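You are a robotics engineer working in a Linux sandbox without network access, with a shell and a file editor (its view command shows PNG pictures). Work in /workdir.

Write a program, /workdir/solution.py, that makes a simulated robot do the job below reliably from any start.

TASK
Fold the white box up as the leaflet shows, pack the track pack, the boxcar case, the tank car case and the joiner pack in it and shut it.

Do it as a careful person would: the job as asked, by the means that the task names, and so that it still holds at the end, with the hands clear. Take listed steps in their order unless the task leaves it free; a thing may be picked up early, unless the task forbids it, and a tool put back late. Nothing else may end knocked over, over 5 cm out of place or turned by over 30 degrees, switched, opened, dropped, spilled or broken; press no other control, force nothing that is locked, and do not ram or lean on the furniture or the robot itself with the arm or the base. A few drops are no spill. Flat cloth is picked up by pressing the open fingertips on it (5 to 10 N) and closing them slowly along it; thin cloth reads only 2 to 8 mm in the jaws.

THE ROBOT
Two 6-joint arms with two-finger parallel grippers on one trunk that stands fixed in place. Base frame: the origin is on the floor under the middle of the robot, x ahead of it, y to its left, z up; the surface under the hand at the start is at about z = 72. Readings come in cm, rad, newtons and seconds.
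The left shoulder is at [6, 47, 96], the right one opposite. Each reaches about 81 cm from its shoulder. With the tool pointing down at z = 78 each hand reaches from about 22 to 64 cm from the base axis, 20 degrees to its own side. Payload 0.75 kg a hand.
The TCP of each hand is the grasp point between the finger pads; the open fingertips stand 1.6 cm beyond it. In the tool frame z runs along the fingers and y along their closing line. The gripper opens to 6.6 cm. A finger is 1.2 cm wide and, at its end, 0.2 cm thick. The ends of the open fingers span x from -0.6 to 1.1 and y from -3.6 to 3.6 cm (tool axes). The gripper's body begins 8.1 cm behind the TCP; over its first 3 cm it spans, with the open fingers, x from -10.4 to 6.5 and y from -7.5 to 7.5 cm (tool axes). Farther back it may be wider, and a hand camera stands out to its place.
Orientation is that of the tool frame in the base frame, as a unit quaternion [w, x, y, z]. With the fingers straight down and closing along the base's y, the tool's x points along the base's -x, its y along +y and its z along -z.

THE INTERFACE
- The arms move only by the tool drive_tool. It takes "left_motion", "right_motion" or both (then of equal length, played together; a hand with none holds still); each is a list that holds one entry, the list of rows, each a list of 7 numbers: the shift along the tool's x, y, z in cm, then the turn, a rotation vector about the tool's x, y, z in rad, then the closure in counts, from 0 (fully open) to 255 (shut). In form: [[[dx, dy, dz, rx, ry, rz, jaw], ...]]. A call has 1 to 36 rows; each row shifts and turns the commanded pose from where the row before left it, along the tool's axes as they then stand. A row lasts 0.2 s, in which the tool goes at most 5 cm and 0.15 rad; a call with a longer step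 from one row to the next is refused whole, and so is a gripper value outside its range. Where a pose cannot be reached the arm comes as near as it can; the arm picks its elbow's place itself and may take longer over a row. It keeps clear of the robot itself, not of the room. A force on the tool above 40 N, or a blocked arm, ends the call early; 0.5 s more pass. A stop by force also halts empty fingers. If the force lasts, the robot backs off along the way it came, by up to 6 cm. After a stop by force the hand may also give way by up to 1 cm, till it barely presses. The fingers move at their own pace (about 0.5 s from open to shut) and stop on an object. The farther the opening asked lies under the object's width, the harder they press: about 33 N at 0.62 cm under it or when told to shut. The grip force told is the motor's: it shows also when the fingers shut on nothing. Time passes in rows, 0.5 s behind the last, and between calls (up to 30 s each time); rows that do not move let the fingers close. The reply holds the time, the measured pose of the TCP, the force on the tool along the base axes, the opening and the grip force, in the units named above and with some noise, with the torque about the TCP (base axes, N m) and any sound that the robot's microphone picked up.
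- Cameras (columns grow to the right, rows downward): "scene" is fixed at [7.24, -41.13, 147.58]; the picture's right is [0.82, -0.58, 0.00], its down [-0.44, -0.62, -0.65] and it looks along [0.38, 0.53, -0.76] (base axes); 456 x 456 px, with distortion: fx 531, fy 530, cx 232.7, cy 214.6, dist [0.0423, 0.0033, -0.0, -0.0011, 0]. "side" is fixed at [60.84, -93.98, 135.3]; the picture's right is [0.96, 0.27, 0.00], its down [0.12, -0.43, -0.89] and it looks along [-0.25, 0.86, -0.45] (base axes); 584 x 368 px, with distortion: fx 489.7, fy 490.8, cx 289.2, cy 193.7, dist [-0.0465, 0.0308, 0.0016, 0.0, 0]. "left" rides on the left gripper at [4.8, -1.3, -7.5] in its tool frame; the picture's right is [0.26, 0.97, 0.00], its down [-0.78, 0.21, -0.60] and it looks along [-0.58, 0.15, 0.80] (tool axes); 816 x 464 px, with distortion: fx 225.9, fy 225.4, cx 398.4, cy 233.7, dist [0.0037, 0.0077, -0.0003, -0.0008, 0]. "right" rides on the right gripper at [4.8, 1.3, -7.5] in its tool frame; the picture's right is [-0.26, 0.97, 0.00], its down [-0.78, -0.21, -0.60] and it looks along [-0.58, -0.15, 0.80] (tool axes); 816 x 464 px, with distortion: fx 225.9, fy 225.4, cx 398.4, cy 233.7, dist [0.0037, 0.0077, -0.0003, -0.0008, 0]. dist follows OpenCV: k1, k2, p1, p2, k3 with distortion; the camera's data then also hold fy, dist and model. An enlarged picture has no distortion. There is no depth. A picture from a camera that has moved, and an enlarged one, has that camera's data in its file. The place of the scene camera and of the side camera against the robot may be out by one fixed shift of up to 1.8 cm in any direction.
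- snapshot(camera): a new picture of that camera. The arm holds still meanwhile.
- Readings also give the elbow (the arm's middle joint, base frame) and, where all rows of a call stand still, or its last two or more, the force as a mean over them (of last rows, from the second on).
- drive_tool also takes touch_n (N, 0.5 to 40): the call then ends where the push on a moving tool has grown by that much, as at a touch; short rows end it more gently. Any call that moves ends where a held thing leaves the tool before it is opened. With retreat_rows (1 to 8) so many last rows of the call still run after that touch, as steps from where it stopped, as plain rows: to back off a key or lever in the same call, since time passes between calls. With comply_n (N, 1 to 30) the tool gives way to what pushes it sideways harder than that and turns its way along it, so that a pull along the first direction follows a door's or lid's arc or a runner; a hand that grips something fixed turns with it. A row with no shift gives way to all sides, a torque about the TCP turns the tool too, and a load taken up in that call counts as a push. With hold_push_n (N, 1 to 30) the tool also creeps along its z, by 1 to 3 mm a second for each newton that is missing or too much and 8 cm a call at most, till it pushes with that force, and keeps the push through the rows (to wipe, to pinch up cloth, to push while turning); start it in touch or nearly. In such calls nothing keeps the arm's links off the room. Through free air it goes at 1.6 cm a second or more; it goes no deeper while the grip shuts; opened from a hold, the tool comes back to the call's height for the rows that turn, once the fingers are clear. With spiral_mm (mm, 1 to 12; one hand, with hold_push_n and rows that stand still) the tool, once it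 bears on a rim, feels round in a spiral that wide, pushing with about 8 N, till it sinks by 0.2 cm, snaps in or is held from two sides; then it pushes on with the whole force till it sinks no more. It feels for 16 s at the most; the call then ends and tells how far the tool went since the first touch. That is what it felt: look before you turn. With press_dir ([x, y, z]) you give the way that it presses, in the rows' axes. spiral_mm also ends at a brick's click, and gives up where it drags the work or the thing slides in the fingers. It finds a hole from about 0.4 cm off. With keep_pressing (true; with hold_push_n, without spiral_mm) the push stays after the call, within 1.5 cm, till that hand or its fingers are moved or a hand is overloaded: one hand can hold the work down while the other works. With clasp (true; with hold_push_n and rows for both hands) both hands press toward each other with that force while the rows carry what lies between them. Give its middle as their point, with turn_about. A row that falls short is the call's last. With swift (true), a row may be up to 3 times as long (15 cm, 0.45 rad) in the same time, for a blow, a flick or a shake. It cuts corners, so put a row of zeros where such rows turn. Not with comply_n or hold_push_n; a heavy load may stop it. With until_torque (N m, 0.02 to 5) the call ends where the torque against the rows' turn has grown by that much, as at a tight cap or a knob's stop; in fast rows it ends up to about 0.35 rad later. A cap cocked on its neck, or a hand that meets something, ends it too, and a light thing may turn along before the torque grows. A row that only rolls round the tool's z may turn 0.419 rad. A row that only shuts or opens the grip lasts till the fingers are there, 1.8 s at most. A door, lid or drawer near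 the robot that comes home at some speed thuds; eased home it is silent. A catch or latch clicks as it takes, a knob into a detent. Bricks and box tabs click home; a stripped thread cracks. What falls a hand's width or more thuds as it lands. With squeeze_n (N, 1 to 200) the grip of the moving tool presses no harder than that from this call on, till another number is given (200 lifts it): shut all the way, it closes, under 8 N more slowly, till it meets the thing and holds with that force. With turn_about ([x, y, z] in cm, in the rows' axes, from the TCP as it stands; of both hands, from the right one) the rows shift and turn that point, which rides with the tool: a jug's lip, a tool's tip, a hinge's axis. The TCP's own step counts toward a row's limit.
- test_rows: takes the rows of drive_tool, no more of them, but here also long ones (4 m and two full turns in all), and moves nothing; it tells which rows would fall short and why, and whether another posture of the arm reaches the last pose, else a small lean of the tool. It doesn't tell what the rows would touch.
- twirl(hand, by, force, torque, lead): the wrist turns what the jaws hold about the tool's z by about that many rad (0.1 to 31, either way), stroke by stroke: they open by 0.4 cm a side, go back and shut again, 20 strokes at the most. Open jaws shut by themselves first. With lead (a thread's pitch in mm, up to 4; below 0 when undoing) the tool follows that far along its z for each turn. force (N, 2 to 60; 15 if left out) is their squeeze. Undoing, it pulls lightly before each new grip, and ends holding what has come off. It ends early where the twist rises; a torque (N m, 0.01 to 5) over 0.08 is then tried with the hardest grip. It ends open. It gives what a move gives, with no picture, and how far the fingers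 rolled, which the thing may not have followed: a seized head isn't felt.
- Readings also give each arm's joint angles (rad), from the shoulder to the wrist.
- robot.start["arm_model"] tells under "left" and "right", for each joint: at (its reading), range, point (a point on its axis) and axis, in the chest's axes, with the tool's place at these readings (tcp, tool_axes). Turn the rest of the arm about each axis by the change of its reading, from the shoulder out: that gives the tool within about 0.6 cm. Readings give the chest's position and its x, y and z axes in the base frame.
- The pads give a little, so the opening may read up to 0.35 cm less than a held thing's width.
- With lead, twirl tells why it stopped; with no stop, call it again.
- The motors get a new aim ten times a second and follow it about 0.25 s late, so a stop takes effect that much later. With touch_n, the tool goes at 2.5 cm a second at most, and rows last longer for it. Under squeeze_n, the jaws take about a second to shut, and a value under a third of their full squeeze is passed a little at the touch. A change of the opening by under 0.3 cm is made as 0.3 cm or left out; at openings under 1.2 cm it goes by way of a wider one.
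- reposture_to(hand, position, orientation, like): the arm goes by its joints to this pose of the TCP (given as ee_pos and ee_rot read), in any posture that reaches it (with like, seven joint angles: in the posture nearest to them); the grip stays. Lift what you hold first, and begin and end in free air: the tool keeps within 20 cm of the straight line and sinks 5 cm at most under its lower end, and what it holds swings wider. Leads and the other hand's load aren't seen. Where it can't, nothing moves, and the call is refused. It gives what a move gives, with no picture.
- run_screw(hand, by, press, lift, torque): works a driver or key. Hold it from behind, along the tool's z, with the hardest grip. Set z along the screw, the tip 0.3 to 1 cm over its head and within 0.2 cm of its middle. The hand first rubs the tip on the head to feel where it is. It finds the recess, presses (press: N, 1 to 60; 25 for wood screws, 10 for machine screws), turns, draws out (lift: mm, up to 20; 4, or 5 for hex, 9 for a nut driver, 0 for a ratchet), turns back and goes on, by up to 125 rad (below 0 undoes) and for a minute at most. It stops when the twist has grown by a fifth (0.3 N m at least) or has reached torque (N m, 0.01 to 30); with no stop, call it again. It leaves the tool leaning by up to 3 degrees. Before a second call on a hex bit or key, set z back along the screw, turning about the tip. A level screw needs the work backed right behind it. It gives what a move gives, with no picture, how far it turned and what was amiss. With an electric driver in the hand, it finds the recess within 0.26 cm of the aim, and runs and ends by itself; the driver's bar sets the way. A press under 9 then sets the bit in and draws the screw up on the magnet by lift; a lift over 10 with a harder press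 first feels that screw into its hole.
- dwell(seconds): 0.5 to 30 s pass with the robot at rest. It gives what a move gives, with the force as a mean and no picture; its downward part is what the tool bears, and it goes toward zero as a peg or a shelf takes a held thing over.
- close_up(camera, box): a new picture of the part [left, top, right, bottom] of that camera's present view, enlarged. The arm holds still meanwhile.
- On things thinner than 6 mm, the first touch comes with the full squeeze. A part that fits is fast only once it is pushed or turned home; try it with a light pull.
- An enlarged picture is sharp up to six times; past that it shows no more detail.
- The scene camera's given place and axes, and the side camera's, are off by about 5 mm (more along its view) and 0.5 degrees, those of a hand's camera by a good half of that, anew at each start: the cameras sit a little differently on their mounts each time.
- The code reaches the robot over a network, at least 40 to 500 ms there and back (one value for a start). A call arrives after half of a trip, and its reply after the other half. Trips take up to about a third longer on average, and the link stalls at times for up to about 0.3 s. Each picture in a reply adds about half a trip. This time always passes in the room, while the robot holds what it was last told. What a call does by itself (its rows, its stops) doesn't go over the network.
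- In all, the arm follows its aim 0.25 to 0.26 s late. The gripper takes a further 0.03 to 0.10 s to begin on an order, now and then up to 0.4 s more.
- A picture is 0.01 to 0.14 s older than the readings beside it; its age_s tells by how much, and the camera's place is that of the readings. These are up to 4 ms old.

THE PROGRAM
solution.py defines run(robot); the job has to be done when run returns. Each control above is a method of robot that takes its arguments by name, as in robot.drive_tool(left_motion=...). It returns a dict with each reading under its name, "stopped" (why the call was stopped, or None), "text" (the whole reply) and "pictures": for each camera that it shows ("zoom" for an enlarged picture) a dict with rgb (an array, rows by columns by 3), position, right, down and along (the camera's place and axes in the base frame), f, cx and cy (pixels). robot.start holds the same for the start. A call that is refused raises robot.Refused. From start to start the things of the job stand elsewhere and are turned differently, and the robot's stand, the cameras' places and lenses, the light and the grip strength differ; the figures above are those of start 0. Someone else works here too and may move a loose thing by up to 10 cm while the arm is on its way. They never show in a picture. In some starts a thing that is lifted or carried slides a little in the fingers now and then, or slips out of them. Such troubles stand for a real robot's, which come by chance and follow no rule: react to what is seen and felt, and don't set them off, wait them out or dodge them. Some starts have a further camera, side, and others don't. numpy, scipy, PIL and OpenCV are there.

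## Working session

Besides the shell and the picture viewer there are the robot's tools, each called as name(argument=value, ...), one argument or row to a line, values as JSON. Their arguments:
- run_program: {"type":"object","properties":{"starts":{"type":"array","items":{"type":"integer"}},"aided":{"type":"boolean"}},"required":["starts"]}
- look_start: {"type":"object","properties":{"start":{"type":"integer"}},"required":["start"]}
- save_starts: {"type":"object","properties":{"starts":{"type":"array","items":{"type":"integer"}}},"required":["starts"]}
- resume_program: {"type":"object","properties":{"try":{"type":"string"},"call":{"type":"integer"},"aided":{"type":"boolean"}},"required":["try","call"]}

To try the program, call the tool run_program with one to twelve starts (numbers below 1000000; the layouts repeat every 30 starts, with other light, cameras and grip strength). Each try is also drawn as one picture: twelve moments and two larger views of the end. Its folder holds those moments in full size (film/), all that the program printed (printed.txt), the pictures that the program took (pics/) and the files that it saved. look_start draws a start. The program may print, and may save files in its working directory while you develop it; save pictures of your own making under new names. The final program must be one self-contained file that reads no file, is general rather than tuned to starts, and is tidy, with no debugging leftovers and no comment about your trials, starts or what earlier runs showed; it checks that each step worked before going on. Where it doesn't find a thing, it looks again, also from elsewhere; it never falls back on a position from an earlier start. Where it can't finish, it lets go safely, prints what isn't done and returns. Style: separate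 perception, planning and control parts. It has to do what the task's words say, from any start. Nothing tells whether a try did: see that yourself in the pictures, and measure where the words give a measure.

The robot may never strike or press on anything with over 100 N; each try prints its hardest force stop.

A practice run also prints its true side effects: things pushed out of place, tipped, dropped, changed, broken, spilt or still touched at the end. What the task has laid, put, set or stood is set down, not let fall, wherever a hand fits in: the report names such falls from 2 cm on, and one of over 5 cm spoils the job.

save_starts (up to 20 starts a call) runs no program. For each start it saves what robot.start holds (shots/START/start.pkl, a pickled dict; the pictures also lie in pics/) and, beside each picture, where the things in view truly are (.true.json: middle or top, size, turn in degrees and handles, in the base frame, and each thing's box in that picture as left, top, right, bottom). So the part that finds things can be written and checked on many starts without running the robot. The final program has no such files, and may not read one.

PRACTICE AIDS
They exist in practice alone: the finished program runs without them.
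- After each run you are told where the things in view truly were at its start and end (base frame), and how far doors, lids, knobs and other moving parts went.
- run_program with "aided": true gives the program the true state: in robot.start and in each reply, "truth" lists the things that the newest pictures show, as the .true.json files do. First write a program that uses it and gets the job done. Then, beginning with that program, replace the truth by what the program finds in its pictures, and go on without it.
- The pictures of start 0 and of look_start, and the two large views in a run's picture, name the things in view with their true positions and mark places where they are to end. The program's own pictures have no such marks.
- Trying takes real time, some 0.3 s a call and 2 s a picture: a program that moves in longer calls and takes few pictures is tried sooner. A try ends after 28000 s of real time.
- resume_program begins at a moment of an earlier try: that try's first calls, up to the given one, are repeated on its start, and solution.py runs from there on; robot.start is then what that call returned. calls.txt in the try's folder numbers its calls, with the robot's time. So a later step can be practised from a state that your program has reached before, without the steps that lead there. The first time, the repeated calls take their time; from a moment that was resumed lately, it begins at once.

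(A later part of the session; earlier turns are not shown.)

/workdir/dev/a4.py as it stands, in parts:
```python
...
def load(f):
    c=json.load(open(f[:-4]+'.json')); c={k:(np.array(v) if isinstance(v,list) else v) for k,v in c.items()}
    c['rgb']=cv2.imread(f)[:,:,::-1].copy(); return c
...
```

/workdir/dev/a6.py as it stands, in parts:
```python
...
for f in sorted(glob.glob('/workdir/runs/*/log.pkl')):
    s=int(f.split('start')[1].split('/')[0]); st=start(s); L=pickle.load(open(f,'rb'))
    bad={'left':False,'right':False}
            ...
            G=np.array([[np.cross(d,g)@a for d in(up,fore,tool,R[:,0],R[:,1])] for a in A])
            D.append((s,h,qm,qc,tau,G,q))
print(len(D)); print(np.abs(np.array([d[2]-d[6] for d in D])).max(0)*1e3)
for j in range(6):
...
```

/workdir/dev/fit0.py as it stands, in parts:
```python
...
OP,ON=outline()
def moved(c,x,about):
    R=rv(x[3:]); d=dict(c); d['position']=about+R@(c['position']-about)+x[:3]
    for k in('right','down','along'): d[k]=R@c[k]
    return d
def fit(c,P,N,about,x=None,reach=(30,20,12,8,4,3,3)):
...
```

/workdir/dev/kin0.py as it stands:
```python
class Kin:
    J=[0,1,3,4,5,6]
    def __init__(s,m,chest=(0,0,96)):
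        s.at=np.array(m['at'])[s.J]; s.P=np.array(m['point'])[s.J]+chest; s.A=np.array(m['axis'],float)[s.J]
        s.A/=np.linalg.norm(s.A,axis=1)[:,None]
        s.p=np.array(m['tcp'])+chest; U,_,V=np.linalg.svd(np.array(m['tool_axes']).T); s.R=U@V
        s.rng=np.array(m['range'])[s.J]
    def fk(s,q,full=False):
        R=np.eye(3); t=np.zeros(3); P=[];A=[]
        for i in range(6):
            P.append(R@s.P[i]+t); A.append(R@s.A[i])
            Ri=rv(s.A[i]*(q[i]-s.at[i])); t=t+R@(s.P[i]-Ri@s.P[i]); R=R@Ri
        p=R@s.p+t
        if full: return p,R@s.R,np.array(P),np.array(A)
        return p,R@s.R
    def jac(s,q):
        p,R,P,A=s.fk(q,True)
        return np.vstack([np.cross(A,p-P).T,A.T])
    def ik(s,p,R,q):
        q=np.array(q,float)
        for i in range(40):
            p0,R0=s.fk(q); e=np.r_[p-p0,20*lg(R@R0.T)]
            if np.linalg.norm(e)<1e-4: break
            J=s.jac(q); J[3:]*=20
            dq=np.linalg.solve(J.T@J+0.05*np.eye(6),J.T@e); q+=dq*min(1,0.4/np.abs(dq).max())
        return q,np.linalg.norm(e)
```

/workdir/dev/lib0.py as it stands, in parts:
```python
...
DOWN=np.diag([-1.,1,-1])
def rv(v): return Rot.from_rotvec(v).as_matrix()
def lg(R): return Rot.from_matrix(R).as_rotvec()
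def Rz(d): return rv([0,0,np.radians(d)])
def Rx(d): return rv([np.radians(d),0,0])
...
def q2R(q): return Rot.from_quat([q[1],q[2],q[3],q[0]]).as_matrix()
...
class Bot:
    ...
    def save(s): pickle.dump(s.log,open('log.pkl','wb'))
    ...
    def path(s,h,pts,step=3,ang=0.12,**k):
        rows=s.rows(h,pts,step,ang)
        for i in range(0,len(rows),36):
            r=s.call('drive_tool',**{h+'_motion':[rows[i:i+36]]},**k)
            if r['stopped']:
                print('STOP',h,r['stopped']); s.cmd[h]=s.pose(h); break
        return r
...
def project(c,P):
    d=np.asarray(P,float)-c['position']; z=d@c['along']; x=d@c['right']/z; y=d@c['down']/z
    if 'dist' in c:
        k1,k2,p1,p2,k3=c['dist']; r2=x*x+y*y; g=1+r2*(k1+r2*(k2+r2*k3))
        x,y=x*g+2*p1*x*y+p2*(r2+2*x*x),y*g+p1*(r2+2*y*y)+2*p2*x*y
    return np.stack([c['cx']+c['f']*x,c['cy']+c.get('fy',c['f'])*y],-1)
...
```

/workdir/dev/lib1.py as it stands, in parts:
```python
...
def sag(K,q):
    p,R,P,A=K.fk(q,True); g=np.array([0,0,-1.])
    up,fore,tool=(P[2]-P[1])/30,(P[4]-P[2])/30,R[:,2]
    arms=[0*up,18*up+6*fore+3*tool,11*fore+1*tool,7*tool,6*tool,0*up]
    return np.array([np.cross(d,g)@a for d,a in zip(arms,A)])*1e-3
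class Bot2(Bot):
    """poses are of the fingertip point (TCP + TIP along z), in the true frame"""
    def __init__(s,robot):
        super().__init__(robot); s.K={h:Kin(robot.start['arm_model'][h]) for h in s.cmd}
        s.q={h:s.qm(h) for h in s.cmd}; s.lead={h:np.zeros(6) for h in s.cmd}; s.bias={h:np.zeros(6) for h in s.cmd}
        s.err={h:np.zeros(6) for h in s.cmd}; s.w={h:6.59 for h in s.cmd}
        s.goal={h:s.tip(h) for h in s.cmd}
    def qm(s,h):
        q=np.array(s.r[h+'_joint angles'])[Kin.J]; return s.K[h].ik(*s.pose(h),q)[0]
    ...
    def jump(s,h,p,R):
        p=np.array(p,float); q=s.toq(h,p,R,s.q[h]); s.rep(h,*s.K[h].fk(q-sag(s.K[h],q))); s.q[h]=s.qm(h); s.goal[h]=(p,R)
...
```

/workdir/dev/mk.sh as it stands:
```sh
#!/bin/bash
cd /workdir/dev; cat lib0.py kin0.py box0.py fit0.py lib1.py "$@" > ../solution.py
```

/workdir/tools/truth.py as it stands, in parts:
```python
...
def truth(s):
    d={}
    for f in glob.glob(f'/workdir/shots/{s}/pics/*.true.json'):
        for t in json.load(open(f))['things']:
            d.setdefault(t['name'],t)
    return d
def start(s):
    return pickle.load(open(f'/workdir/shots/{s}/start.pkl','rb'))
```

```bash
cd /workdir && cat >> dev/fit0.py <<'EOF'
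def coarse(c,P,N,about,span=7.5,step=1.5):
    g=np.log(cv2.GaussianBlur(c['rgb'].astype(np.float32),(0,0),2.0).mean(2)+5); H,W=g.shape
    A=np.radians(np.arange(-span,span+.1,step)); best=[]
    for a in A:
        for b_ in A:
            for e in A:
                x=np.array([0,0,0,a,b_,e]); d=moved(c,x,about); z=(P-d['position'])@d['along']
                s=0.025*np.abs(z)[:,None]
                i=project(d,P-s*N); o=project(d,P+s*N); ok=(z>3)&(i[:,0]>1)&(i[:,0]<W-2)&(i[:,1]>1)&(i[:,1]<H-2)
                vi=ndimage.map_coordinates(g,[i[ok,1],i[ok,0]],order=1,mode='nearest'); vo=ndimage.map_coordinates(g,[o[ok,1],o[ok,0]],order=1,mode='nearest')
                best.append(((np.clip(vi-vo,-0.3,0.3)*(np.minimum(vi,vo)>np.log(55))).sum(),x))
    best.sort(key=lambda t:-t[0]); return best[0][1]
EOF
cat > dev/a7.py <<'EOF'
import sys,pickle,glob,json
for f in('lib0','kin0','box0','fit0'): exec(open(f'/workdir/dev/{f}.py').read())
sys.path.insert(0,'/workdir/tools'); from truth import *
from PIL import Image
out={}
for s in (15,10,45):
    d=f'/workdir/runs/015_start{s}'; L=pickle.load(open(d+'/log.pkl','rb')); T=truth(s%30)
    w=T['white box']; ax=T['white box front wall']['axis']; cb=np.array([*w['centre'][:2],72.]); Rb=Rz(w['yaw'])
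    files=sorted(f for f in glob.glob(d+'/pics/*.png') if not '/000_' in f and not 'zoom' in f); k=0; res=[]
    for e in L:
        if e['name']!='snapshot': continue
        h=e['args']['camera']; c=dict(e['pics'][h]); c['rgb']=np.array(Image.open(files[k]).convert('RGB')); k+=1
        for n in('position','right','down','along'): c[n]=np.array(c[n])
        r=e['reply']; p=np.array(r[h+'_ee_pos']); R=q2R(r[h+'_ee_rot'])
        P,N=OP@Rb.T+cb,ON@Rb.T
        x0=coarse(c,P[::2],N[::2],p,step=2.5); x,n,m=fit(c,P,N,p,x0,reach=(14,10,7,4,3,3))
        res.append(dict(h=h,p=p,R=R,q=np.array(r[h+'_joint angles'])[Kin.J],x=x,n=n,m=m,c=c))
        print(s,h[0],'base',x[:3],np.degrees(x[3:]),'tool',R.T@x[:3],np.degrees(R.T@x[3:]),n,round(m,2))
    out[s]=res
pickle.dump(out,open('/workdir/dev/err15.pkl','wb'))
EOF
time python3 dev/a7.py
```

```text
Traceback (most recent call last):
  File "/workdir/dev/a7.py", line 14, in <module>
    r=e['reply']; p=np.array(r[h+'_ee_pos']); R=q2R(r[h+'_ee_rot'])
                             ~^^^^^^^^^^^^^
KeyError: 'left_ee_pos'

real	0m0.633s
user	0m0.717s
sys	0m0.073s
```

```bash
cd /workdir && python3 - <<'EOF'
s=open('dev/a7.py').read()
s=s.replace("        if e['name']!='snapshot': continue\n","        if 'left_ee_pos' in e['reply']: r=e['reply']\n        if e['name']!='snapshot': continue\n").replace("r=e['reply']; p=","p=")
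open('dev/a7.py','w').write(s)
import pickle
L=pickle.load(open('runs/015_start15/log.pkl','rb'))
for e in L[2:4]: print({k:v for k,v in e['reply'].items() if k!='truth'},e['pics'])
EOF
time python3 dev/a7.py
```

```text
{'stopped': None, 'text': 'taken', 'taken': ''} {'left': {'position': array([ 28.84,  24.51, 100.81]), 'right': array([-0.4494,  0.8934,  0.004 ]), 'down': array([0.719 , 0.3591, 0.5951]), 'along': array([ 0.5302,  0.2703, -0.8036]), 'f': 225.9, 'cx': 398.4, 'cy': 233.7, 'fy': 225.4, 'dist': array([ 0.0037,  0.0077, -0.0003, -0.0008,  0.    ]), 'model': 'radial', 'age_s': 0.044}}
{'stopped': None, 'text': '3.67 times; it has an f, cx and cy of its own', '3.67 times; it has an f, cx and cy of its own': ''} {'zoom': {'position': array([ 28.83,  24.51, 100.81]), 'right': array([-0.4497,  0.8932,  0.0037]), 'down': array([0.7192, 0.3596, 0.5946]), 'along': array([ 0.5297,  0.27  , -0.804 ]), 'f': 829.8, 'cx': 401.5, 'cy': 454.2, 'age_s': 0.021}}
15 l base [ 0.26 -0.32 -0.21] [1.62 0.1  0.53] tool [-0.19 -0.37  0.2 ] [-1.61 -0.23 -0.53] 125 0.22
15 l base [-0.22 -0.15 -0.2 ] [ 1.17 -0.77 -0.26] tool [ 0.25 -0.1   0.2 ] [-0.98 -0.99  0.25] 77 0.2
15 l base [ 0.05 -0.18 -0.25] [ 1.34 -0.05  0.27] tool [-0.02 -0.19  0.25] [-1.29 -0.33 -0.28] 109 0.22
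15 l base [ 0.38 -0.11 -0.45] [1.3  0.04 0.28] tool [-0.35 -0.19  0.45] [-1.28 -0.22 -0.28] 95 0.19
15 l base [ 0.36 -0.19 -0.55] [ 1.44 -0.51  0.6 ] tool [-0.32 -0.26  0.54] [-1.3  -0.79 -0.6 ] 152 0.25
15 l base [ 0.42 -0.15 -0.46] [1.41 0.1  0.49] tool [-0.1  -0.43  0.46] [-0.85 -1.13 -0.49] 142 0.22
15 l base [ 0.36 -0.16 -0.42] [ 1.15 -0.19  0.24] tool [-0.39  0.06  0.42] [-1.07  0.46 -0.25] 102 0.13
15 l base [ 0.11 -0.17 -0.44] [ 1.04 -0.58  0.52] tool [-0.19  0.07  0.44] [-0.78  0.89 -0.52] 91 0.07
15 l base [-0.02 -0.17 -0.37] [ 0.94 -0.27  0.47] tool [-0.15  0.07  0.37] [ 0.3   0.94 -0.47] 128 0.13
15 l base [ 0.02 -0.14 -0.33] [ 0.99 -0.07  0.32] tool [-0.01  0.14  0.33] [ 0.96  0.27 -0.32] 105 0.13
15 l base [-0.04 -0.52 -0.4 ] [0.66 0.07 0.09] tool [-0.24 -0.14  0.6 ] [-0.11  0.66 -0.05] 93 0.05
15 l base [-0.16 -0.89 -0.12] [0.16 0.15 0.06] tool [-0.39 -0.34  0.75] [ 0.01  0.19 -0.12] 84 0.05
15 l base [ 0.09 -0.58 -0.3 ] [ 0.91  0.62 -0.06] tool [ 0.03 -0.35  0.55] [-1.01  0.4  -0.15] 89 0.15
15 l base [ 0.08 -0.78 -0.16] [ 0.32  0.53 -0.23] tool [ 0.08 -0.38  0.7 ] [-0.42  0.48 -0.2 ] 96 0.06
15 l base [ 0.53 -0.2  -0.16] [ 1.02 -0.58  0.36] tool [-0.33 -0.31  0.37] [-0.93 -0.79  0.12] 103 0.16
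15 l base [ 0.08 -0.2  -0.34] [1.53 0.21 0.22] tool [-0.15 -0.21  0.3 ] [-1.37 -0.12 -0.73] 97 0.18
15 l base [ 0.21 -0.12 -0.19] [ 1.35 -0.72  0.28] tool [-0.23  0.18  0.11] [-0.78  1.17 -0.68] 140 0.17
15 l base [ 0.3  -0.31 -0.19] [1.59 0.13 0.52] tool [-0.23 -0.36  0.19] [-1.58 -0.2  -0.53] 127 0.21
15 r base [-0.32  0.68  0.1 ] [ 2.34 -1.52  0.74] tool [0.17 0.74 0.02] [-1.97 -1.83 -1.05] 105 0.17
15 r base [-0.45  0.62  0.21] [ 2.39 -1.73  0.37] tool [0.31 0.73 0.04] [-1.98 -1.93 -1.1 ] 117 0.11
15 r base [-0.1   0.27  0.18] [ 1.18 -2.39 -0.93] tool [0.04 0.33 0.04] [-0.67 -2.58 -0.94] 129 0.14
15 r base [ 0.05 -0.03 -0.22] [ 0.39 -2.41 -1.43] tool [-0.04 -0.21  0.09] [ 0.12 -2.57 -1.18] 113 0.11
15 r base [-0.36  0.51  0.09] [ 2.01 -2.11  0.34] tool [-0.22  0.58  0.11] [ 0.47 -2.65 -1.16] 170 0.13
15 r base [-0.26  0.42  0.08] [ 1.84 -2.09  0.31] tool [-0.47  0.16  0.09] [ 2.18 -1.36 -1.12] 207 0.17
15 r base [-0.03 -0.19 -0.14] [ 0.45 -2.74 -0.99] tool [ 0.22  0.07 -0.03] [ 2.66  0.15 -1.26] 170 0.11
15 r base [-0.18  0.42  0.1 ] [ 1.87 -2.15  0.22] tool [-0.39 -0.26  0.06] [ 2.58  0.62 -1.06] 179 0.13
15 r base [-0.17  0.45  0.05] [ 2.03 -2.35 -0.05] tool [-0.07 -0.47  0.12] [ 1.49  2.58 -0.87] 171 0.27
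15 r base [-0.33  0.58  0.13] [ 2.46 -2.35  0.85] tool [ 0.16 -0.66  0.01] [ 0.41  3.21 -1.34] 121 0.2
15 r base [-0.29  0.59  0.15] [ 2.42 -2.33  0.83] tool [ 0.19 -0.65 -0.  ] [ 0.42  3.18 -1.32] 121 0.19
10 l base [ 0.17 -0.17  0.39] [ 3.77 -2.84 -0.57] tool [-0.17 -0.18 -0.39] [-3.71 -2.91  0.54] 121 0.22
10 l base [-0.29 -0.08  0.38] [ 2.87 -2.98 -2.09] tool [ 0.3  -0.08 -0.38] [-2.83 -3.04  2.06] 77 0.17
10 l base [-0.08 -0.    0.38] [ 2.7  -2.27 -2.14] tool [ 0.08  0.   -0.38] [-2.64 -2.34  2.14] 118 0.21
10 l base [ 0.08 -0.25  0.15] [ 3.24 -3.2  -0.62] tool [-0.08 -0.26 -0.15] [-3.17 -3.28  0.61] 101 0.23
10 l base [ 0.02 -0.29  0.03] [ 2.28 -3.84 -0.74] tool [-0.02 -0.29 -0.04] [-2.22 -3.88  0.7 ] 155 0.21
10 l base [ 0.09 -0.52  0.1 ] [ 2.93 -3.1  -0.9 ] tool [ 0.32 -0.43 -0.11] [ 0.21 -4.26  0.88] 137 0.23
10 l base [ 0.26 -0.1   0.15] [ 2.53 -3.17 -1.23] tool [-0.25  0.11 -0.15] [-4.02 -0.54  1.21] 102 0.15
10 l base [ 0.25 -0.15  0.16] [ 2.58 -3.5  -0.9 ] tool [-0.15  0.25 -0.16] [-3.54  2.53  0.88] 89 0.12
10 l base [ 0.42 -0.21  0.24] [ 2.85 -2.75 -1.31] tool [ 0.14  0.45 -0.24] [-0.    3.96  1.32] 130 0.12
10 l base [ 0.41 -0.39  0.25] [ 2.98 -2.66 -1.45] tool [ 0.4   0.4  -0.25] [2.94 2.71 1.43] 104 0.13
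10 l base [-0.56 -0.07 -0.38] [ 3.   -1.71 -1.56] tool [ 0.14 -0.56  0.36] [-0.76  2.98  2.23] 95 0.07
10 l base [-1.49 -0.23 -0.83] [ 3.09  0.07 -2.87] tool [ 0.55 -1.49  0.66] [2.35 3.1  1.63] 90 0.09
10 l base [-0.76 -0.04 -0.32] [ 3.45 -0.7  -2.05] tool [0.76 0.14 0.29] [-3.44  0.38  2.16] 93 0.17
10 l base [-1.55 -0.17 -0.67] [ 3.3   0.7  -3.01] tool [1.54 0.42 0.56] [-3.33  2.7   1.43] 100 0.07
10 l base [-0.25 -1.06  0.48] [ 1.3  -2.54 -2.55] tool [ 0.   -1.06 -0.55] [ 0.18 -2.55  2.85] 102 0.18
10 l base [0.03 0.08 0.11] [ 4.47 -2.65 -0.88] tool [ 0.01  0.08 -0.11] [-4.47 -2.72 -0.67] 89 0.24
10 l base [ 0.7  -0.42  0.64] [ 2.76 -4.22 -1.54] tool [-0.12  0.68 -0.76] [-4.52  2.68 -0.43] 144 0.16
10 l base [ 0.19 -0.2   0.4 ] [ 3.81 -2.77 -0.54] tool [-0.18 -0.21 -0.4 ] [-3.76 -2.83  0.51] 119 0.19
10 r base [-0.02 -0.15  0.24] [ 2.21  1.87 -2.63] tool [ 0.02 -0.11 -0.26] [-2.25  1.34  2.9 ] 98 0.14
10 r base [ 0.1  -0.24  0.32] [ 1.96  1.98 -2.64] tool [-0.09 -0.11 -0.38] [-1.99  0.92  3.15] 115 0.13
10 r base [ 0.5  -0.38  0.39] [ 1.63  1.89 -2.99] tool [-0.49 -0.05 -0.55] [-1.66 -0.47  3.49] 126 0.14
10 r base [ 0.8  -0.55  0.3 ] [ 1.43  2.08 -2.79] tool [-0.79 -0.08 -0.63] [-1.46 -1.1   3.29] 113 0.11
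10 r base [ 0.14 -0.09  0.28] [ 1.63  1.83 -2.83] tool [-0.1  -0.09 -0.3 ] [-1.7  -0.66  3.26] 168 0.16
10 r base [ 0.07 -0.07  0.32] [ 1.25  1.84 -2.85] tool [-0.04 -0.07 -0.33] [-0.74 -1.29  3.3 ] 210 0.17
10 r base [ 0.49 -0.43  0.51] [ 1.14  1.94 -2.68] tool [-0.04 -0.48 -0.67] [ 0.51 -1.17  3.25] 171 0.12
10 r base [-0.01 -0.    0.42] [ 1.25  1.74 -2.63] tool [-0.11 -0.09 -0.39] [ 0.41 -1.42  3.05] 176 0.12
10 r base [-0.25 -0.13  0.28] [ 1.45  1.39 -3.09] tool [-0.26  0.03 -0.31] [ 1.48 -0.23  3.37] 163 0.25
10 r base [-0.46 -0.32  0.18] [ 1.87  0.71 -2.52] tool [-0.5  -0.13 -0.28] [1.24 1.01 2.79] 106 0.16
10 r base [-0.42 -0.33  0.18] [ 1.87  0.75 -2.55] tool [-0.47 -0.1  -0.3 ] [1.18 1.04 2.85] 108 0.14
45 l base [ 0.2  -0.3  -0.33] [1.36 0.26 0.42] tool [-0.13 -0.33  0.32] [-1.38 -0.02 -0.42] 125 0.24
45 l base [-0.22 -0.16 -0.32] [ 0.97 -0.39 -0.19] tool [ 0.25 -0.11  0.32] [-0.87 -0.58  0.19] 77 0.16
45 l base [-0.02 -0.17 -0.32] [1.13 0.11 0.13] tool [ 0.06 -0.16  0.32] [-1.13 -0.13 -0.13] 112 0.23
45 l base [ 0.27 -0.13 -0.54] [1.11 0.17 0.16] tool [-0.24 -0.18  0.54] [-1.12 -0.05 -0.16] 95 0.21
45 l base [ 0.3  -0.17 -0.65] [ 1.22 -0.37  0.42] tool [-0.26 -0.23  0.65] [-1.12 -0.61 -0.42] 140 0.18
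45 l base [ 0.38 -0.02 -0.55] [ 1.2  -0.06  0.4 ] tool [-0.19 -0.32  0.55] [-0.61 -1.03 -0.39] 142 0.23
45 l base [ 0.15 -0.15 -0.54] [1.15 0.13 0.09] tool [-0.21 -0.05  0.54] [-0.89  0.74 -0.1 ] 101 0.14
45 l base [-0.22 -0.18 -0.57] [ 1.25 -0.36  0.36] tool [-0.14 -0.25  0.57] [-0.61  1.15 -0.37] 89 0.06
45 l base [-0.35 -0.04 -0.49] [ 1.29 -0.06  0.33] tool [-0.23 -0.27  0.49] [ 0.66  1.11 -0.33] 127 0.12
45 l base [-0.26  0.11 -0.44] [ 1.36 -0.23  0.15] tool [-0.24 -0.16  0.44] [ 1.28  0.5  -0.16] 103 0.12
45 l base [ 1.8   5.51 -0.8 ] [-1.72  7.65  0.16] tool [ 4.75  2.91 -1.78] [ 6.76 -0.1  -3.98] 80 0.32
45 l base [-0.48 -0.92 -0.13] [ 0.38  0.21 -0.19] tool [-0.36 -0.66  0.74] [0.23 0.41 0.  ] 84 0.05
45 l base [-0.02 -0.6  -0.33] [ 0.69  0.64 -0.25] tool [ 0.14 -0.34  0.58] [-0.8   0.55 -0.02] 89 0.17
45 l base [ 0.01 -0.8  -0.16] [ 0.14  0.55 -0.49] tool [ 0.16 -0.38  0.7 ] [-0.25  0.7  -0.07] 96 0.06
45 l base [ 0.48 -0.16 -0.23] [ 0.86 -0.41  0.11] tool [-0.26 -0.26  0.41] [-0.7  -0.58  0.28] 101 0.19
45 l base [-0.04 -0.2  -0.46] [1.31 0.35 0.15] tool [-0.08 -0.19  0.46] [-1.22  0.06 -0.6 ] 95 0.14
45 l base [-0.14 -0.09 -0.34] [ 1.59 -0.45  0.25] tool [-0.2  -0.15  0.29] [-0.59  1.45 -0.56] 139 0.14
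45 l base [ 0.17 -0.3  -0.29] [1.36 0.24 0.41] tool [-0.1  -0.33  0.29] [-1.38 -0.04 -0.41] 124 0.21
45 r base [0.04 0.64 0.11] [ 2.18 -1.98  0.4 ] tool [-0.18  0.62 -0.01] [-1.72 -2.29 -0.79] 99 0.21
45 r base [0.03 0.63 0.19] [ 2.13 -1.84 -0.06] tool [-0.16  0.64  0.03] [-1.7  -2.14 -0.72] 111 0.15
45 r base [ 0.48  0.11 -0.14] [ 1.36 -2.84 -0.95] tool [-0.49 -0.09  0.11] [-0.72 -2.97 -1.2 ] 122 0.17
45 r base [ 0.46 -0.08 -0.28] [ 0.22 -2.52 -1.86] tool [-0.43 -0.32  0.02] [ 0.31 -2.97 -0.97] 110 0.11
45 r base [0.   0.66 0.15] [ 2.14 -2.44 -0.18] tool [-0.56  0.37  0.08] [ 0.79 -3.05 -0.81] 151 0.14
45 r base [-0.12  0.64  0.2 ] [ 2.31 -2.39  0.13] tool [-0.68 -0.01  0.03] [ 2.61 -1.77 -1.08] 207 0.23
45 r base [ 0.23 -0.03  0.05] [ 1.01 -2.7  -1.31] tool [ 0.03 -0.22 -0.09] [ 2.95 -0.41 -1.07] 163 0.12
45 r base [-0.21  0.61  0.23] [ 2.28 -2.04  0.11] tool [-0.54 -0.43  0.  ] [ 2.89  0.32 -0.96] 172 0.3
45 r base [-0.41  0.51  0.06] [ 2.27 -2.02 -0.22] tool [-0.3  -0.57  0.14] [ 1.81  2.37 -0.62] 149 0.26
45 r base [-0.42  0.52  0.1 ] [ 2.27 -1.72  0.81] tool [ 0.04 -0.68  0.02] [ 0.68  2.64 -1.16] 117 0.37
45 r base [-0.42  0.52  0.14] [ 2.27 -1.76  0.8 ] tool [ 0.06 -0.68 -0.01] [ 0.67  2.67 -1.15] 118 0.33
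real	0m11.248s
user	0m10.722s
sys	0m0.687s
```

```bash
cd /workdir && cat > dev/a8.py <<'EOF'
import sys,pickle,glob,json
for f in('lib0','kin0','box0','fit0'): exec(open(f'/workdir/dev/{f}.py').read())
src=open('/workdir/dev/lib1.py').read(); exec(src[:src.index('class Bot2')])
sys.path.insert(0,'/workdir/tools'); from truth import *
out=pickle.load(open('/workdir/dev/err15.pkl','rb'))
for s,res in out.items():
    st=start(s%30); w=truth(s%30)['white box']; cb=np.array([*w['centre'][:2],72.])
    for h in('left','right'):
        K=Kin(st['arm_model'][h]); V=[v for v in res if v['h']==h and np.linalg.norm(v['x'][:3])<3]
        for v in V: v['q']=K.ik(v['p'],v['R'],v['q'])[0]; v['sag']=sag(K,v['q'])
        def f(x,mode):
            r=[]
            for v in V:
                q=v['q']+x[:6]
                if mode>=1: q=q+v['sag']*x[15:21]
                p,R=K.fk(q); p=p+R@x[6:9]; R=R@rv(x[9:12])
                if mode>=2: p=p+x[21:24]
                Q=rv([0,0,x[14]]); pt=cb+Q@(v['p']+v['x'][:3]-cb)+[x[12],x[13],0]; Rt=Q@rv(v['x'][3:])@v['R']
                r+=[*(p-pt),*(20*lg(R@Rt.T))]
            return np.r_[r,x[:6]*0.5,x[6:9]*0.2,x[9:12]*10,x[12:14]*1,x[14]*6,x[15:21]*0.02,x[21:24]*0.1]
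        for mode in(0,1,2):
            x=least_squares(f,np.zeros(24),args=(mode,)).x; r=f(x,mode)[:6*len(V)].reshape(-1,6)
            print(s,h[0],mode,'rms pos',r[:,:3].std().round(3),'deg',np.degrees(r[:,3:].std()/20).round(2),'dq',np.degrees(x[:6]),'mount',x[6:9],np.degrees(x[9:12]),*(['flex',x[15:21]] if mode else []),*(['base',x[21:]] if mode>1 else []))
EOF
python3 dev/a8.py
```

```text
15 l 0 rms pos 0.09 deg 0.19 dq [ 0.28  0.6  -0.62 -1.04  0.68  0.5 ] mount [-0.08 -0.09  0.21] [-0.31 -0.05 -0.  ]
15 l 1 rms pos 0.084 deg 0.2 dq [ 0.28  0.44 -0.28 -1.06  0.74  0.46] mount [-0.08 -0.08  0.25] [-0.31 -0.03 -0.  ] flex [-0.    0.18 -0.76 -1.8   0.61  0.  ]
15 l 2 rms pos 0.079 deg 0.18 dq [-0.19  0.33 -0.04 -1.03  0.49  0.46] mount [-0.08 -0.07  0.38] [-0.27 -0.1  -0.  ] flex [ 0.    0.2  -0.4  -1.13  0.57  0.  ] base [-0.02 -0.52  0.26]
15 r 0 rms pos 0.056 deg 0.17 dq [ 0.53 -0.45  1.01  0.6  -3.21 -1.81] mount [ 0.07  0.08 -0.01] [-0.21  0.25 -0.  ]
15 r 1 rms pos 0.061 deg 0.14 dq [ 0.45 -0.91  1.13  0.72 -3.04 -2.08] mount [0.06 0.08 0.  ] [-0.21  0.24 -0.01] flex [-0.    0.34 -0.06  0.33 -3.24  0.  ]
15 r 2 rms pos 0.043 deg 0.11 dq [ 0.47  0.41 -0.31  0.45 -2.88 -1.19] mount [ 0.06  0.09 -0.15] [-0.15  0.25 -0.  ] flex [-0.   -0.08 -0.15  0.49  1.38 -0.  ] base [-0.57 -0.48 -0.15]
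10 l 0 rms pos 0.091 deg 0.19 dq [ 1.75  0.59 -0.37 -4.76 -0.21  2.12] mount [ 0.19  0.07 -0.46] [-0.22 -0.03 -0.01]
10 l 1 rms pos 0.083 deg 0.2 dq [ 1.76  0.26  0.06 -4.78 -0.12  2.13] mount [ 0.19  0.07 -0.41] [-0.2   0.   -0.01] flex [ 0.    0.3  -0.86 -1.22  1.53  0.  ]
10 l 2 rms pos 0.078 deg 0.17 dq [ 1.22  0.57  0.1  -4.76 -0.45  2.12] mount [ 0.2   0.08 -0.22] [-0.16 -0.09 -0.01] flex [ 0.    0.14 -0.44 -0.42  1.59 -0.  ] base [-0.16 -0.52  0.44]
10 r 0 rms pos 0.05 deg 0.17 dq [-0.6  -0.83  1.08  2.43 -0.77  0.94] mount [-0.19 -0.06  0.06] [-0.45  0.29  0.  ]
10 r 1 rms pos 0.052 deg 0.16 dq [-0.68 -1.04  1.23  2.47 -0.65  0.64] mount [-0.19 -0.07  0.03] [-0.43  0.3   0.  ] flex [-0.    0.26 -0.29 -0.85 -1.86  0.  ]
10 r 2 rms pos 0.043 deg 0.14 dq [-0.39  0.26 -0.22  2.25 -0.54  1.24] mount [-0.19 -0.05 -0.11] [-0.37  0.3   0.  ] flex [ 0.   -0.2   0.05 -0.93  0.51  0.  ] base [-0.21 -0.55 -0.04]
45 l 0 rms pos 0.083 deg 0.17 dq [ 0.35  0.5  -0.41 -1.05  0.65  0.4 ] mount [-0.16 -0.22  0.3 ] [-0.07  0.11 -0.  ]
45 l 1 rms pos 0.076 deg 0.17 dq [ 0.37  0.21 -0.1  -1.07  0.73  0.42] mount [-0.17 -0.22  0.34] [-0.06  0.13 -0.  ] flex [-0.    0.26 -0.6  -1.5   1.05  0.  ]
45 l 2 rms pos 0.074 deg 0.16 dq [-0.13  0.37 -0.05 -1.06  0.54  0.39] mount [-0.17 -0.21  0.46] [-0.03  0.08 -0.  ] flex [-0.    0.18 -0.4  -1.05  0.93 -0.  ] base [-0.18 -0.38  0.25]
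45 r 0 rms pos 0.058 deg 0.2 dq [ 0.42 -0.1   0.64  0.65 -3.14 -1.85] mount [-0.2  -0.04 -0.15] [ 0.05 -0.11 -0.  ]
45 r 1 rms pos 0.058 deg 0.18 dq [ 0.3  -0.66  1.53  0.84 -2.84 -2.26] mount [-0.22 -0.05 -0.12] [ 0.06 -0.13 -0.01] flex [-0.    0.43 -1.44  0.56 -4.38  0.  ]
45 r 2 rms pos 0.053 deg 0.13 dq [ 0.2  -0.63  0.67  0.55 -2.66 -1.35] mount [-0.22 -0.03 -0.37] [ 0.11 -0.12 -0.  ] flex [-0.    0.28 -0.88  0.64  0.17 -0.  ] base [-0.46 -0.11 -0.64]
```

```bash
cd /workdir && cat > dev/a9.py <<'EOF'
src=open('/workdir/dev/a6.py').read()
src=src[:src.index('print(len(D))')].replace("D.append((s,h,qm,qc,tau,G,q))","D.append((s,h,qm,qc,J,G,np.r_[r[h+'_force'],r[h+'_torque']]))")
exec(src); print(len(D))
from scipy.optimize import least_squares
def maps(J,kind,lam):
    J=J.copy(); J[:3]/=100
    if kind=='pos': return np.linalg.pinv(J[:3]).T
    if kind=='pos3':
        M=np.zeros((3,6)); M[:,:3]=np.linalg.inv(J[:3,:3]).T; return M
    if kind=='full': return np.linalg.inv(J).T[:3]
    if kind=='damp': return (np.linalg.inv(J@J.T+lam**2*np.eye(6))@J)[:3]
    if kind=='dampT': return (np.linalg.inv(J@J.T+np.diag([0,0,0,1,1,1])*lam**2)@J)[:3]
for kind,lam in(('pos',0),('pos3',0),('full',0),('damp',.05),('damp',.1),('dampT',.3),('dampT',1),('dampT',3)):
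    X=[];y=[]
    for s,h,qm,qc,J,G,w in D:
        M=maps(J,kind,lam); X.append(np.c_[-M*(qc-qm),M@G[:,0],M@(G[:,1]*[0,1,1,0,0,0]),M@G[:,2],M@G[:,3]]); X[-1][:,6]=M@(G[:,0]*[0,1,0,0,0,0]); y.append(w[:3])
    X=np.vstack(X);y=np.concatenate(y)
    c=least_squares(lambda c:X@c-y,np.zeros(10),loss='cauchy',f_scale=1,x_scale='jac').x; r=y-X@c
    print(kind,lam,c,'med res',np.median(np.abs(r)).round(2),'y',np.median(np.abs(y)))
EOF
python3 dev/a9.py
```

```text
Traceback (most recent call last):
  File "/workdir/dev/a9.py", line 3, in <module>
    exec(src); print(len(D))
    ~~~~^^^^^
  File "<string>", line 6, in <module>
  File "/workdir/tools/truth.py", line 9, in start
    return pickle.load(open(f'/workdir/shots/{s}/start.pkl','rb'))
                       ~~~~^^^^^^^^^^^^^^^^^^^^^^^^^^^^^^^^^^^^^^
FileNotFoundError: [Errno 2] No such file or directory: '/workdir/shots/45/start.pkl'
```

```bash
cd /workdir && sed -i 's/st=start(s); L=pickle/st=start(s%30); L=pickle/' dev/a6.py && python3 dev/a9.py
```

```text
484
pos 0 [   69.72   128.87   201.4     73.5     84.35 21341.27    -0.95    -1.6     -0.78     0.58] med res 1.77 y 3.5
pos3 0 [      40.12      104.68      106.84 -6111240.85  1230548.07 -6902953.19       -1.14       -1.33        0.89        0.36] med res 1.83 y 3.5
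full 0 [ 2.66e+01  1.19e+02  7.80e+01 -1.06e+01 -1.70e+01  1.13e+01 -1.75e+00 -8.33e-01 -1.08e+15  7.34e+13] med res 1.17 y 3.5
damp 0.05 [ 34.09 125.29  90.15  -7.28 -13.54   9.37  -1.86  -0.84   5.62  19.56] med res 1.16 y 3.5
damp 0.1 [ 36.27 140.31 125.16  -7.41  -8.3    6.66  -1.85  -1.12  -0.67   4.72] med res 1.19 y 3.5
dampT 0.3 [ 37.65 120.69  96.63   4.97  -0.67  -5.07  -1.68  -0.88   0.46   1.03] med res 1.2 y 3.5
dampT 1 [ 57.87 133.07 162.84  61.58 163.56   5.6   -1.32  -1.43  -0.35   0.5 ] med res 1.42 y 3.5
dampT 3 [ 62.65 131.78 209.99  97.02 147.8  184.44  -0.86  -1.69  -1.01   0.52] med res 1.68 y 3.5
```

```bash
cd /workdir
cat > dev/e10.py <<'EOF'
def run(robot):
    b=Bot2(robot); out=[]
    try:
        for h,p,R in (('left',[32,30,80],DOWN),('right',[45,-10,85],Rx(30)@DOWN)):
            b.jump(h,p,R); K=b.K[h]; q0=b.qm(h); qc=q0-sag(K,q0)
            def go(q):
                c=K.fk(q); b.path(h,[(*c,0)]*4); r=b.r
                return b.qm(h),np.r_[r[h+'_force'],r[h+'_torque']]
            go(qc)
            for j in range(6):
                L=[]
                for d in (0.004,-0.004,0.012,-0.012,0.03,0.04,0.03,0,-0.03,-0.04,-0.03,0):
                    q=qc.copy(); q[j]+=d; qm,w=go(q); L.append((q,qm,w,b.r[h+'_joint angles']))
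                out.append((h,j,L))
        pickle.dump(out,open('jt.pkl','wb'))
    finally: b.save()
EOF
dev/mk.sh e10.py
```

```text
(no output)
```

run_program(
  starts=[15],
)

```text
start 15: the program ran to its end; ended at 204 s after 148 calls; force stops 0; side effects: none; picture: runs/016_start15/film.png
truly, at the start (base frame, cm): white box middle [36.1, 13.2, 72.1], turned 12.0 degrees; track pack middle [42.5, -18.4, 73.5], turned -91.0 degrees; white box inside top [36.1, 13.4, 72.2], turned 12.0 degrees; boxcar case middle [28.5, -17.6, 73.6], turned -90.0 degrees; tank car case middle [35.5, -18.0, 73.6], turned -97.0 degrees; joiner pack middle [49.4, -18.8, 73.6], turned -99.0 degrees; packing board middle [39.0, -18.2, 72.3], turned -93.0 degrees; white box front wall middle [38.4, 2.4, 72.1], turned to -0.0 degrees (shut 90.0, open 0.0); white box left side middle [24.6, 10.9, 72.1], turned to -0.0 degrees (shut 90.0, open 0.0); white box wall top middle [38.9, -0.4, 72.1], turned to -0.0 degrees (shut 90.0, open 0.0); white box left front ear middle [26.9, 0.0, 72.1], turned to -0.0 degrees (shut 90.0, open 0.0); white box back wall middle [33.8, 24.1, 72.1], turned to -0.0 degrees (shut 90.0, open 0.0); white box right side middle [47.6, 15.6, 72.1], turned to -0.0 degrees (shut 90.0, open 0.0); white box inner wall middle [39.5, -3.1, 72.1], turned to 0.0 degrees (shut 90.0, open 0.0); white box left back ear middle [22.4, 21.6, 72.1], turned to 0.0 degrees (shut 90.0, open 0.0); white box right front ear middle [49.8, 4.7, 72.1], turned to -0.0 degrees (shut 90.0, open 0.0)
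truly, at the end (base frame, cm): white box middle [36.1, 13.2, 72.1], turned 12.0 degrees; track pack middle [42.5, -18.4, 73.5], turned -91.0 degrees; white box inside top [36.1, 13.4, 72.2], turned 12.0 degrees; boxcar case middle [28.5, -17.6, 73.6], turned -90.0 degrees; tank car case middle [35.5, -18.0, 73.6], turned -97.0 degrees; joiner pack middle [49.4, -18.8, 73.6], turned -99.0 degrees; white box lid middle [31.7, 34.6, 72.1], turned to 0.0 degrees (shut 90.0, open 0.0); white box back wall middle [33.8, 24.1, 72.1], turned to -0.0 degrees (shut 90.0, open 0.0); white box left lid wing middle [21.0, 32.7, 72.1], turned to 0.0 degrees (shut 90.0, open 0.0); white box right lid wing middle [42.2, 37.1, 72.1], turned to 0.0 degrees (shut 90.0, open 0.0); white box left back ear middle [22.4, 21.6, 72.1], turned to 0.0 degrees (shut 90.0, open 0.0); white box right back ear middle [45.3, 26.4, 72.1], turned to 0.0 degrees (shut 90.0, open 0.0); packing board middle [39.0, -18.2, 72.3], turned -93.0 degrees; white box lid flap middle [29.6, 44.6, 72.1], turned to 0.0 degrees (shut 90.0, open 0.0); white box inner wall middle [39.5, -3.1, 72.1], turned to 0.0 degrees (shut 90.0, open 0.0); white box wall top middle [38.9, -0.4, 72.1], turned to -0.0 degrees (shut 90.0, open 0.0)
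truly, parts that move: white box front wall turns from 90 (shut) to 0 (open) degrees: -0 at the start, -0 to -0 on the way, -0 at the end; white box left side turns from 90 (shut) to 0 (open) degrees: -0 at the start, -0 to -0 on the way, -0 at the end; white box wall top turns from 90 (shut) to 0 (open) degrees: -0 at the start, -0 to -0 on the way, -0 at the end; white box left front ear turns from 90 (shut) to 0 (open) degrees: -0 at the start, -0 to -0 on the way, -0 at the end; white box back wall turns from 90 (shut) to 0 (open) degrees: -0 at the start, -0 to -0 on the way, -0 at the end; white box right side turns from 90 (shut) to 0 (open) degrees: -0 at the start, -0 to -0 on the way, -0 at the end; white box inner wall turns from 90 (shut) to 0 (open) degrees: 0 at the start, 0 to 0 on the way, 0 at the end; white box left back ear turns from 90 (shut) to 0 (open) degrees: 0 at the start, 0 to 0 on the way, 0 at the end
```

```bash
cd /workdir && cat > dev/a10.py <<'EOF'
import sys,pickle,glob,json
for f in('lib0','kin0'): exec(open(f'/workdir/dev/{f}.py').read())
sys.path.insert(0,'/workdir/tools'); from truth import *
out=pickle.load(open(glob.glob('/workdir/runs/016*/jt.pkl')[0],'rb')); st=start(15)
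for h,j,L in out:
    K=Kin(st['arm_model'][h]); J=K.jac(L[0][1]); J[:3]/=100
    e=np.array([l[0][j]-l[1][j] for l in L]); Wr=np.array([l[2] for l in L])
    print(h[0],j,'moved',np.round(np.array([l[1][j]-L[0][1][j] for l in L])*1e3).astype(int),'e',np.round(e*1e3).astype(int))
    print('   tau_j',(Wr@J)[:,j])
    c=np.polyfit(e,Wr,1)[0]; print('   dW/de',c.round(1),'JT',(J.T@c).round(1))
EOF
python3 dev/a10.py
```

```text
l 0 moved [  0   0   5  -7  23  35  33   3 -22 -36 -35  -6] e [ 4 -4  7 -5  7  5 -3 -3 -8 -4  5  5]
   tau_j [-0.3   0.05 -0.2   0.6   0.29 -0.14  0.37  0.19  0.16  0.37 -0.22 -0.1 ]
   dW/de [127.8  57.6  12.9   3.9   2.8  -3.1] JT [-33.9 -10.5 -29.9 -19.  -10.2  -3.1]
l 1 moved [  0  -1   4   1  25  30  30  13 -18 -30 -30  -9] e [ -7 -14  -2 -23  -6  -1 -11 -24 -23 -21 -11  -2]
   tau_j [-0.18  0.56 -0.42  1.34 -0.01 -0.81  0.36  1.06  0.7   1.02 -0.17 -0.81]
   dW/de [-157.7  114.3  342.5    0.4   -0.    -4.2] JT [  1.3 -78.1  17.4  -4.6  39.7  -4.2]
l 2 moved [  0   0   1 -10  23  34  35   1 -21 -33 -32  -5] e [ -4 -12   3  -9  -1  -2 -13  -9 -17 -15  -6  -2]
   tau_j [ 0.01  2.12 -1.25  2.64 -1.4  -0.86  2.04  2.31  2.43  1.36 -1.54 -1.52]
   dW/de [ 394.9 -343.    75.7    0.6   -4.5    4.3] JT [  17.2 -101.6 -239.4    9.8 -107.     4.3]
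l 3 moved [  0   0  13 -12  30  35  29   4 -31 -36 -34  -3] e [ 4 -4 -1  0  0  5  1 -4  1 -4  4  3]
   tau_j [-0.06 -0.08 -0.12 -0.05 -0.03 -0.23 -0.04  0.01 -0.    0.04 -0.02 -0.24]
   dW/de [ 196.1 -146.3    1.1   14.    10.3  -16.2] JT [ 20.6 -19.3 -88.1 -14.5 -32.5 -16.3]
l 4 moved [  0   1   3 -14  24  28  25  -2 -29 -47 -32  -5] e [ -1 -10   4  -3   1   7   0  -3  -6   2  -3   0]
   tau_j [ 0.18  0.78 -0.27  0.45  0.24 -0.57 -0.07 -0.02  0.67 -0.32  0.34 -0.1 ]
   dW/de [ 345.3 -149.8 -148.5   -5.3   -6.9   -5.4] JT [ -15.1  -16.  -138.   -12.6  -82.9   -5.4]
l 5 moved [  0  -2  11  -2  24  35  36   2 -18 -34 -36  -5] e [  5  -2   1  -9   7   6  -5  -2 -11  -5   6   6]
   tau_j [-0.13  0.   -0.07  0.05 -0.14 -0.13 -0.05  0.04  0.02  0.06 -0.11 -0.02]
   dW/de [-23.5  67.3   0.7   0.4  -4.9  -9.4] JT [ -4.1   4.2  20.3 -14.7   7.5  -9.4]
r 0 moved [  0  -1   4 -11  26  34  34   0 -28 -35 -34  -3] e [ 3 -4  7 -2  3  5 -5 -1 -3 -6  3  2]
   tau_j [-0.63  0.78 -0.13  0.16  0.39 -0.12  0.5   0.69 -0.01  0.17 -0.33  0.26]
   dW/de [ 96.5 -52.6 -14.8  -5.9  -4.7  -0.7] JT [-55.9   2.4 -12.2 -17.2 -19.2  -1.7]
r 1 moved [  0   0   0   1  14  23  23  16 -20 -28 -29 -13] e [-14 -22  -6 -30  -2   0 -11 -33 -28 -29 -19  -5]
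   tau_j [-0.73  0.64 -0.85  1.93 -1.21 -2.09 -0.55  2.    0.59  0.77  0.04 -0.61]
   dW/de [-213.4 -163.1  238.9   -1.     1.6    2. ] JT [ 15.  -98.1  11.7   3.3  45.   -0.9]
r 2 moved [  0  -1   7  -8  18  28  26   5 -16 -33 -34  -8] e [ -7 -14  -5 -15   1   2  -6 -15 -25 -17  -7  -3]
   tau_j [ 0.62  1.56 -0.29  2.86 -1.55 -1.38  0.02  2.92  2.37  2.51 -0.46 -0.99]
   dW/de [404.  264.4 124.3   0.2  -1.8  -2.6] JT [ -44.3 -109.6 -194.6   28.3  -95.1    1.3]
r 3 moved [  0  -6  15  -1  31  35  35   5 -19 -34 -36  -4] e [ 8  6  0 -7  3  9 -1 -2 -7 -2 10  8]
   tau_j [ 0.04 -0.04  0.4   0.41  0.2  -0.22  0.    0.12  0.1   0.18  0.04 -0.1 ]
   dW/de [-141.8  -68.2  -48.9   -6.3  -11.9    5.9] JT [ 30.3  33.   58.5 -20.2  25.9 -11.1]
r 4 moved [  0  -5  -2 -14  25  27  20  -2 -30 -43 -37  -9] e [-5 -8  5 -7 -4  4  1 -7 -9 -6 -2  0]
   tau_j [ 0.34  1.19 -0.04  0.85  0.47 -0.73 -0.08  0.24  1.1   0.62  0.13  0.36]
   dW/de [387.  256.7   1.4   3.4 -11.4  -3.6] JT [ -43.   -54.2 -159.4   17.4  -97.9   -2.6]
r 5 moved [  0   0   8 -12  20  38  31   7 -16 -42 -33 -14] e [  2  -6   2  -2   8   0  -3 -10 -17   0   1  12]
   tau_j [-0.07 -0.06 -0.05  0.01 -0.16 -0.04  0.07  0.16  0.16  0.04 -0.04 -0.17]
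   dW/de [ 19.7  37.1 -25.4  -3.1  -6.9  10.4] JT [ 17.8   5.9  -7.7  -8.5  -4.7 -12.5]
```

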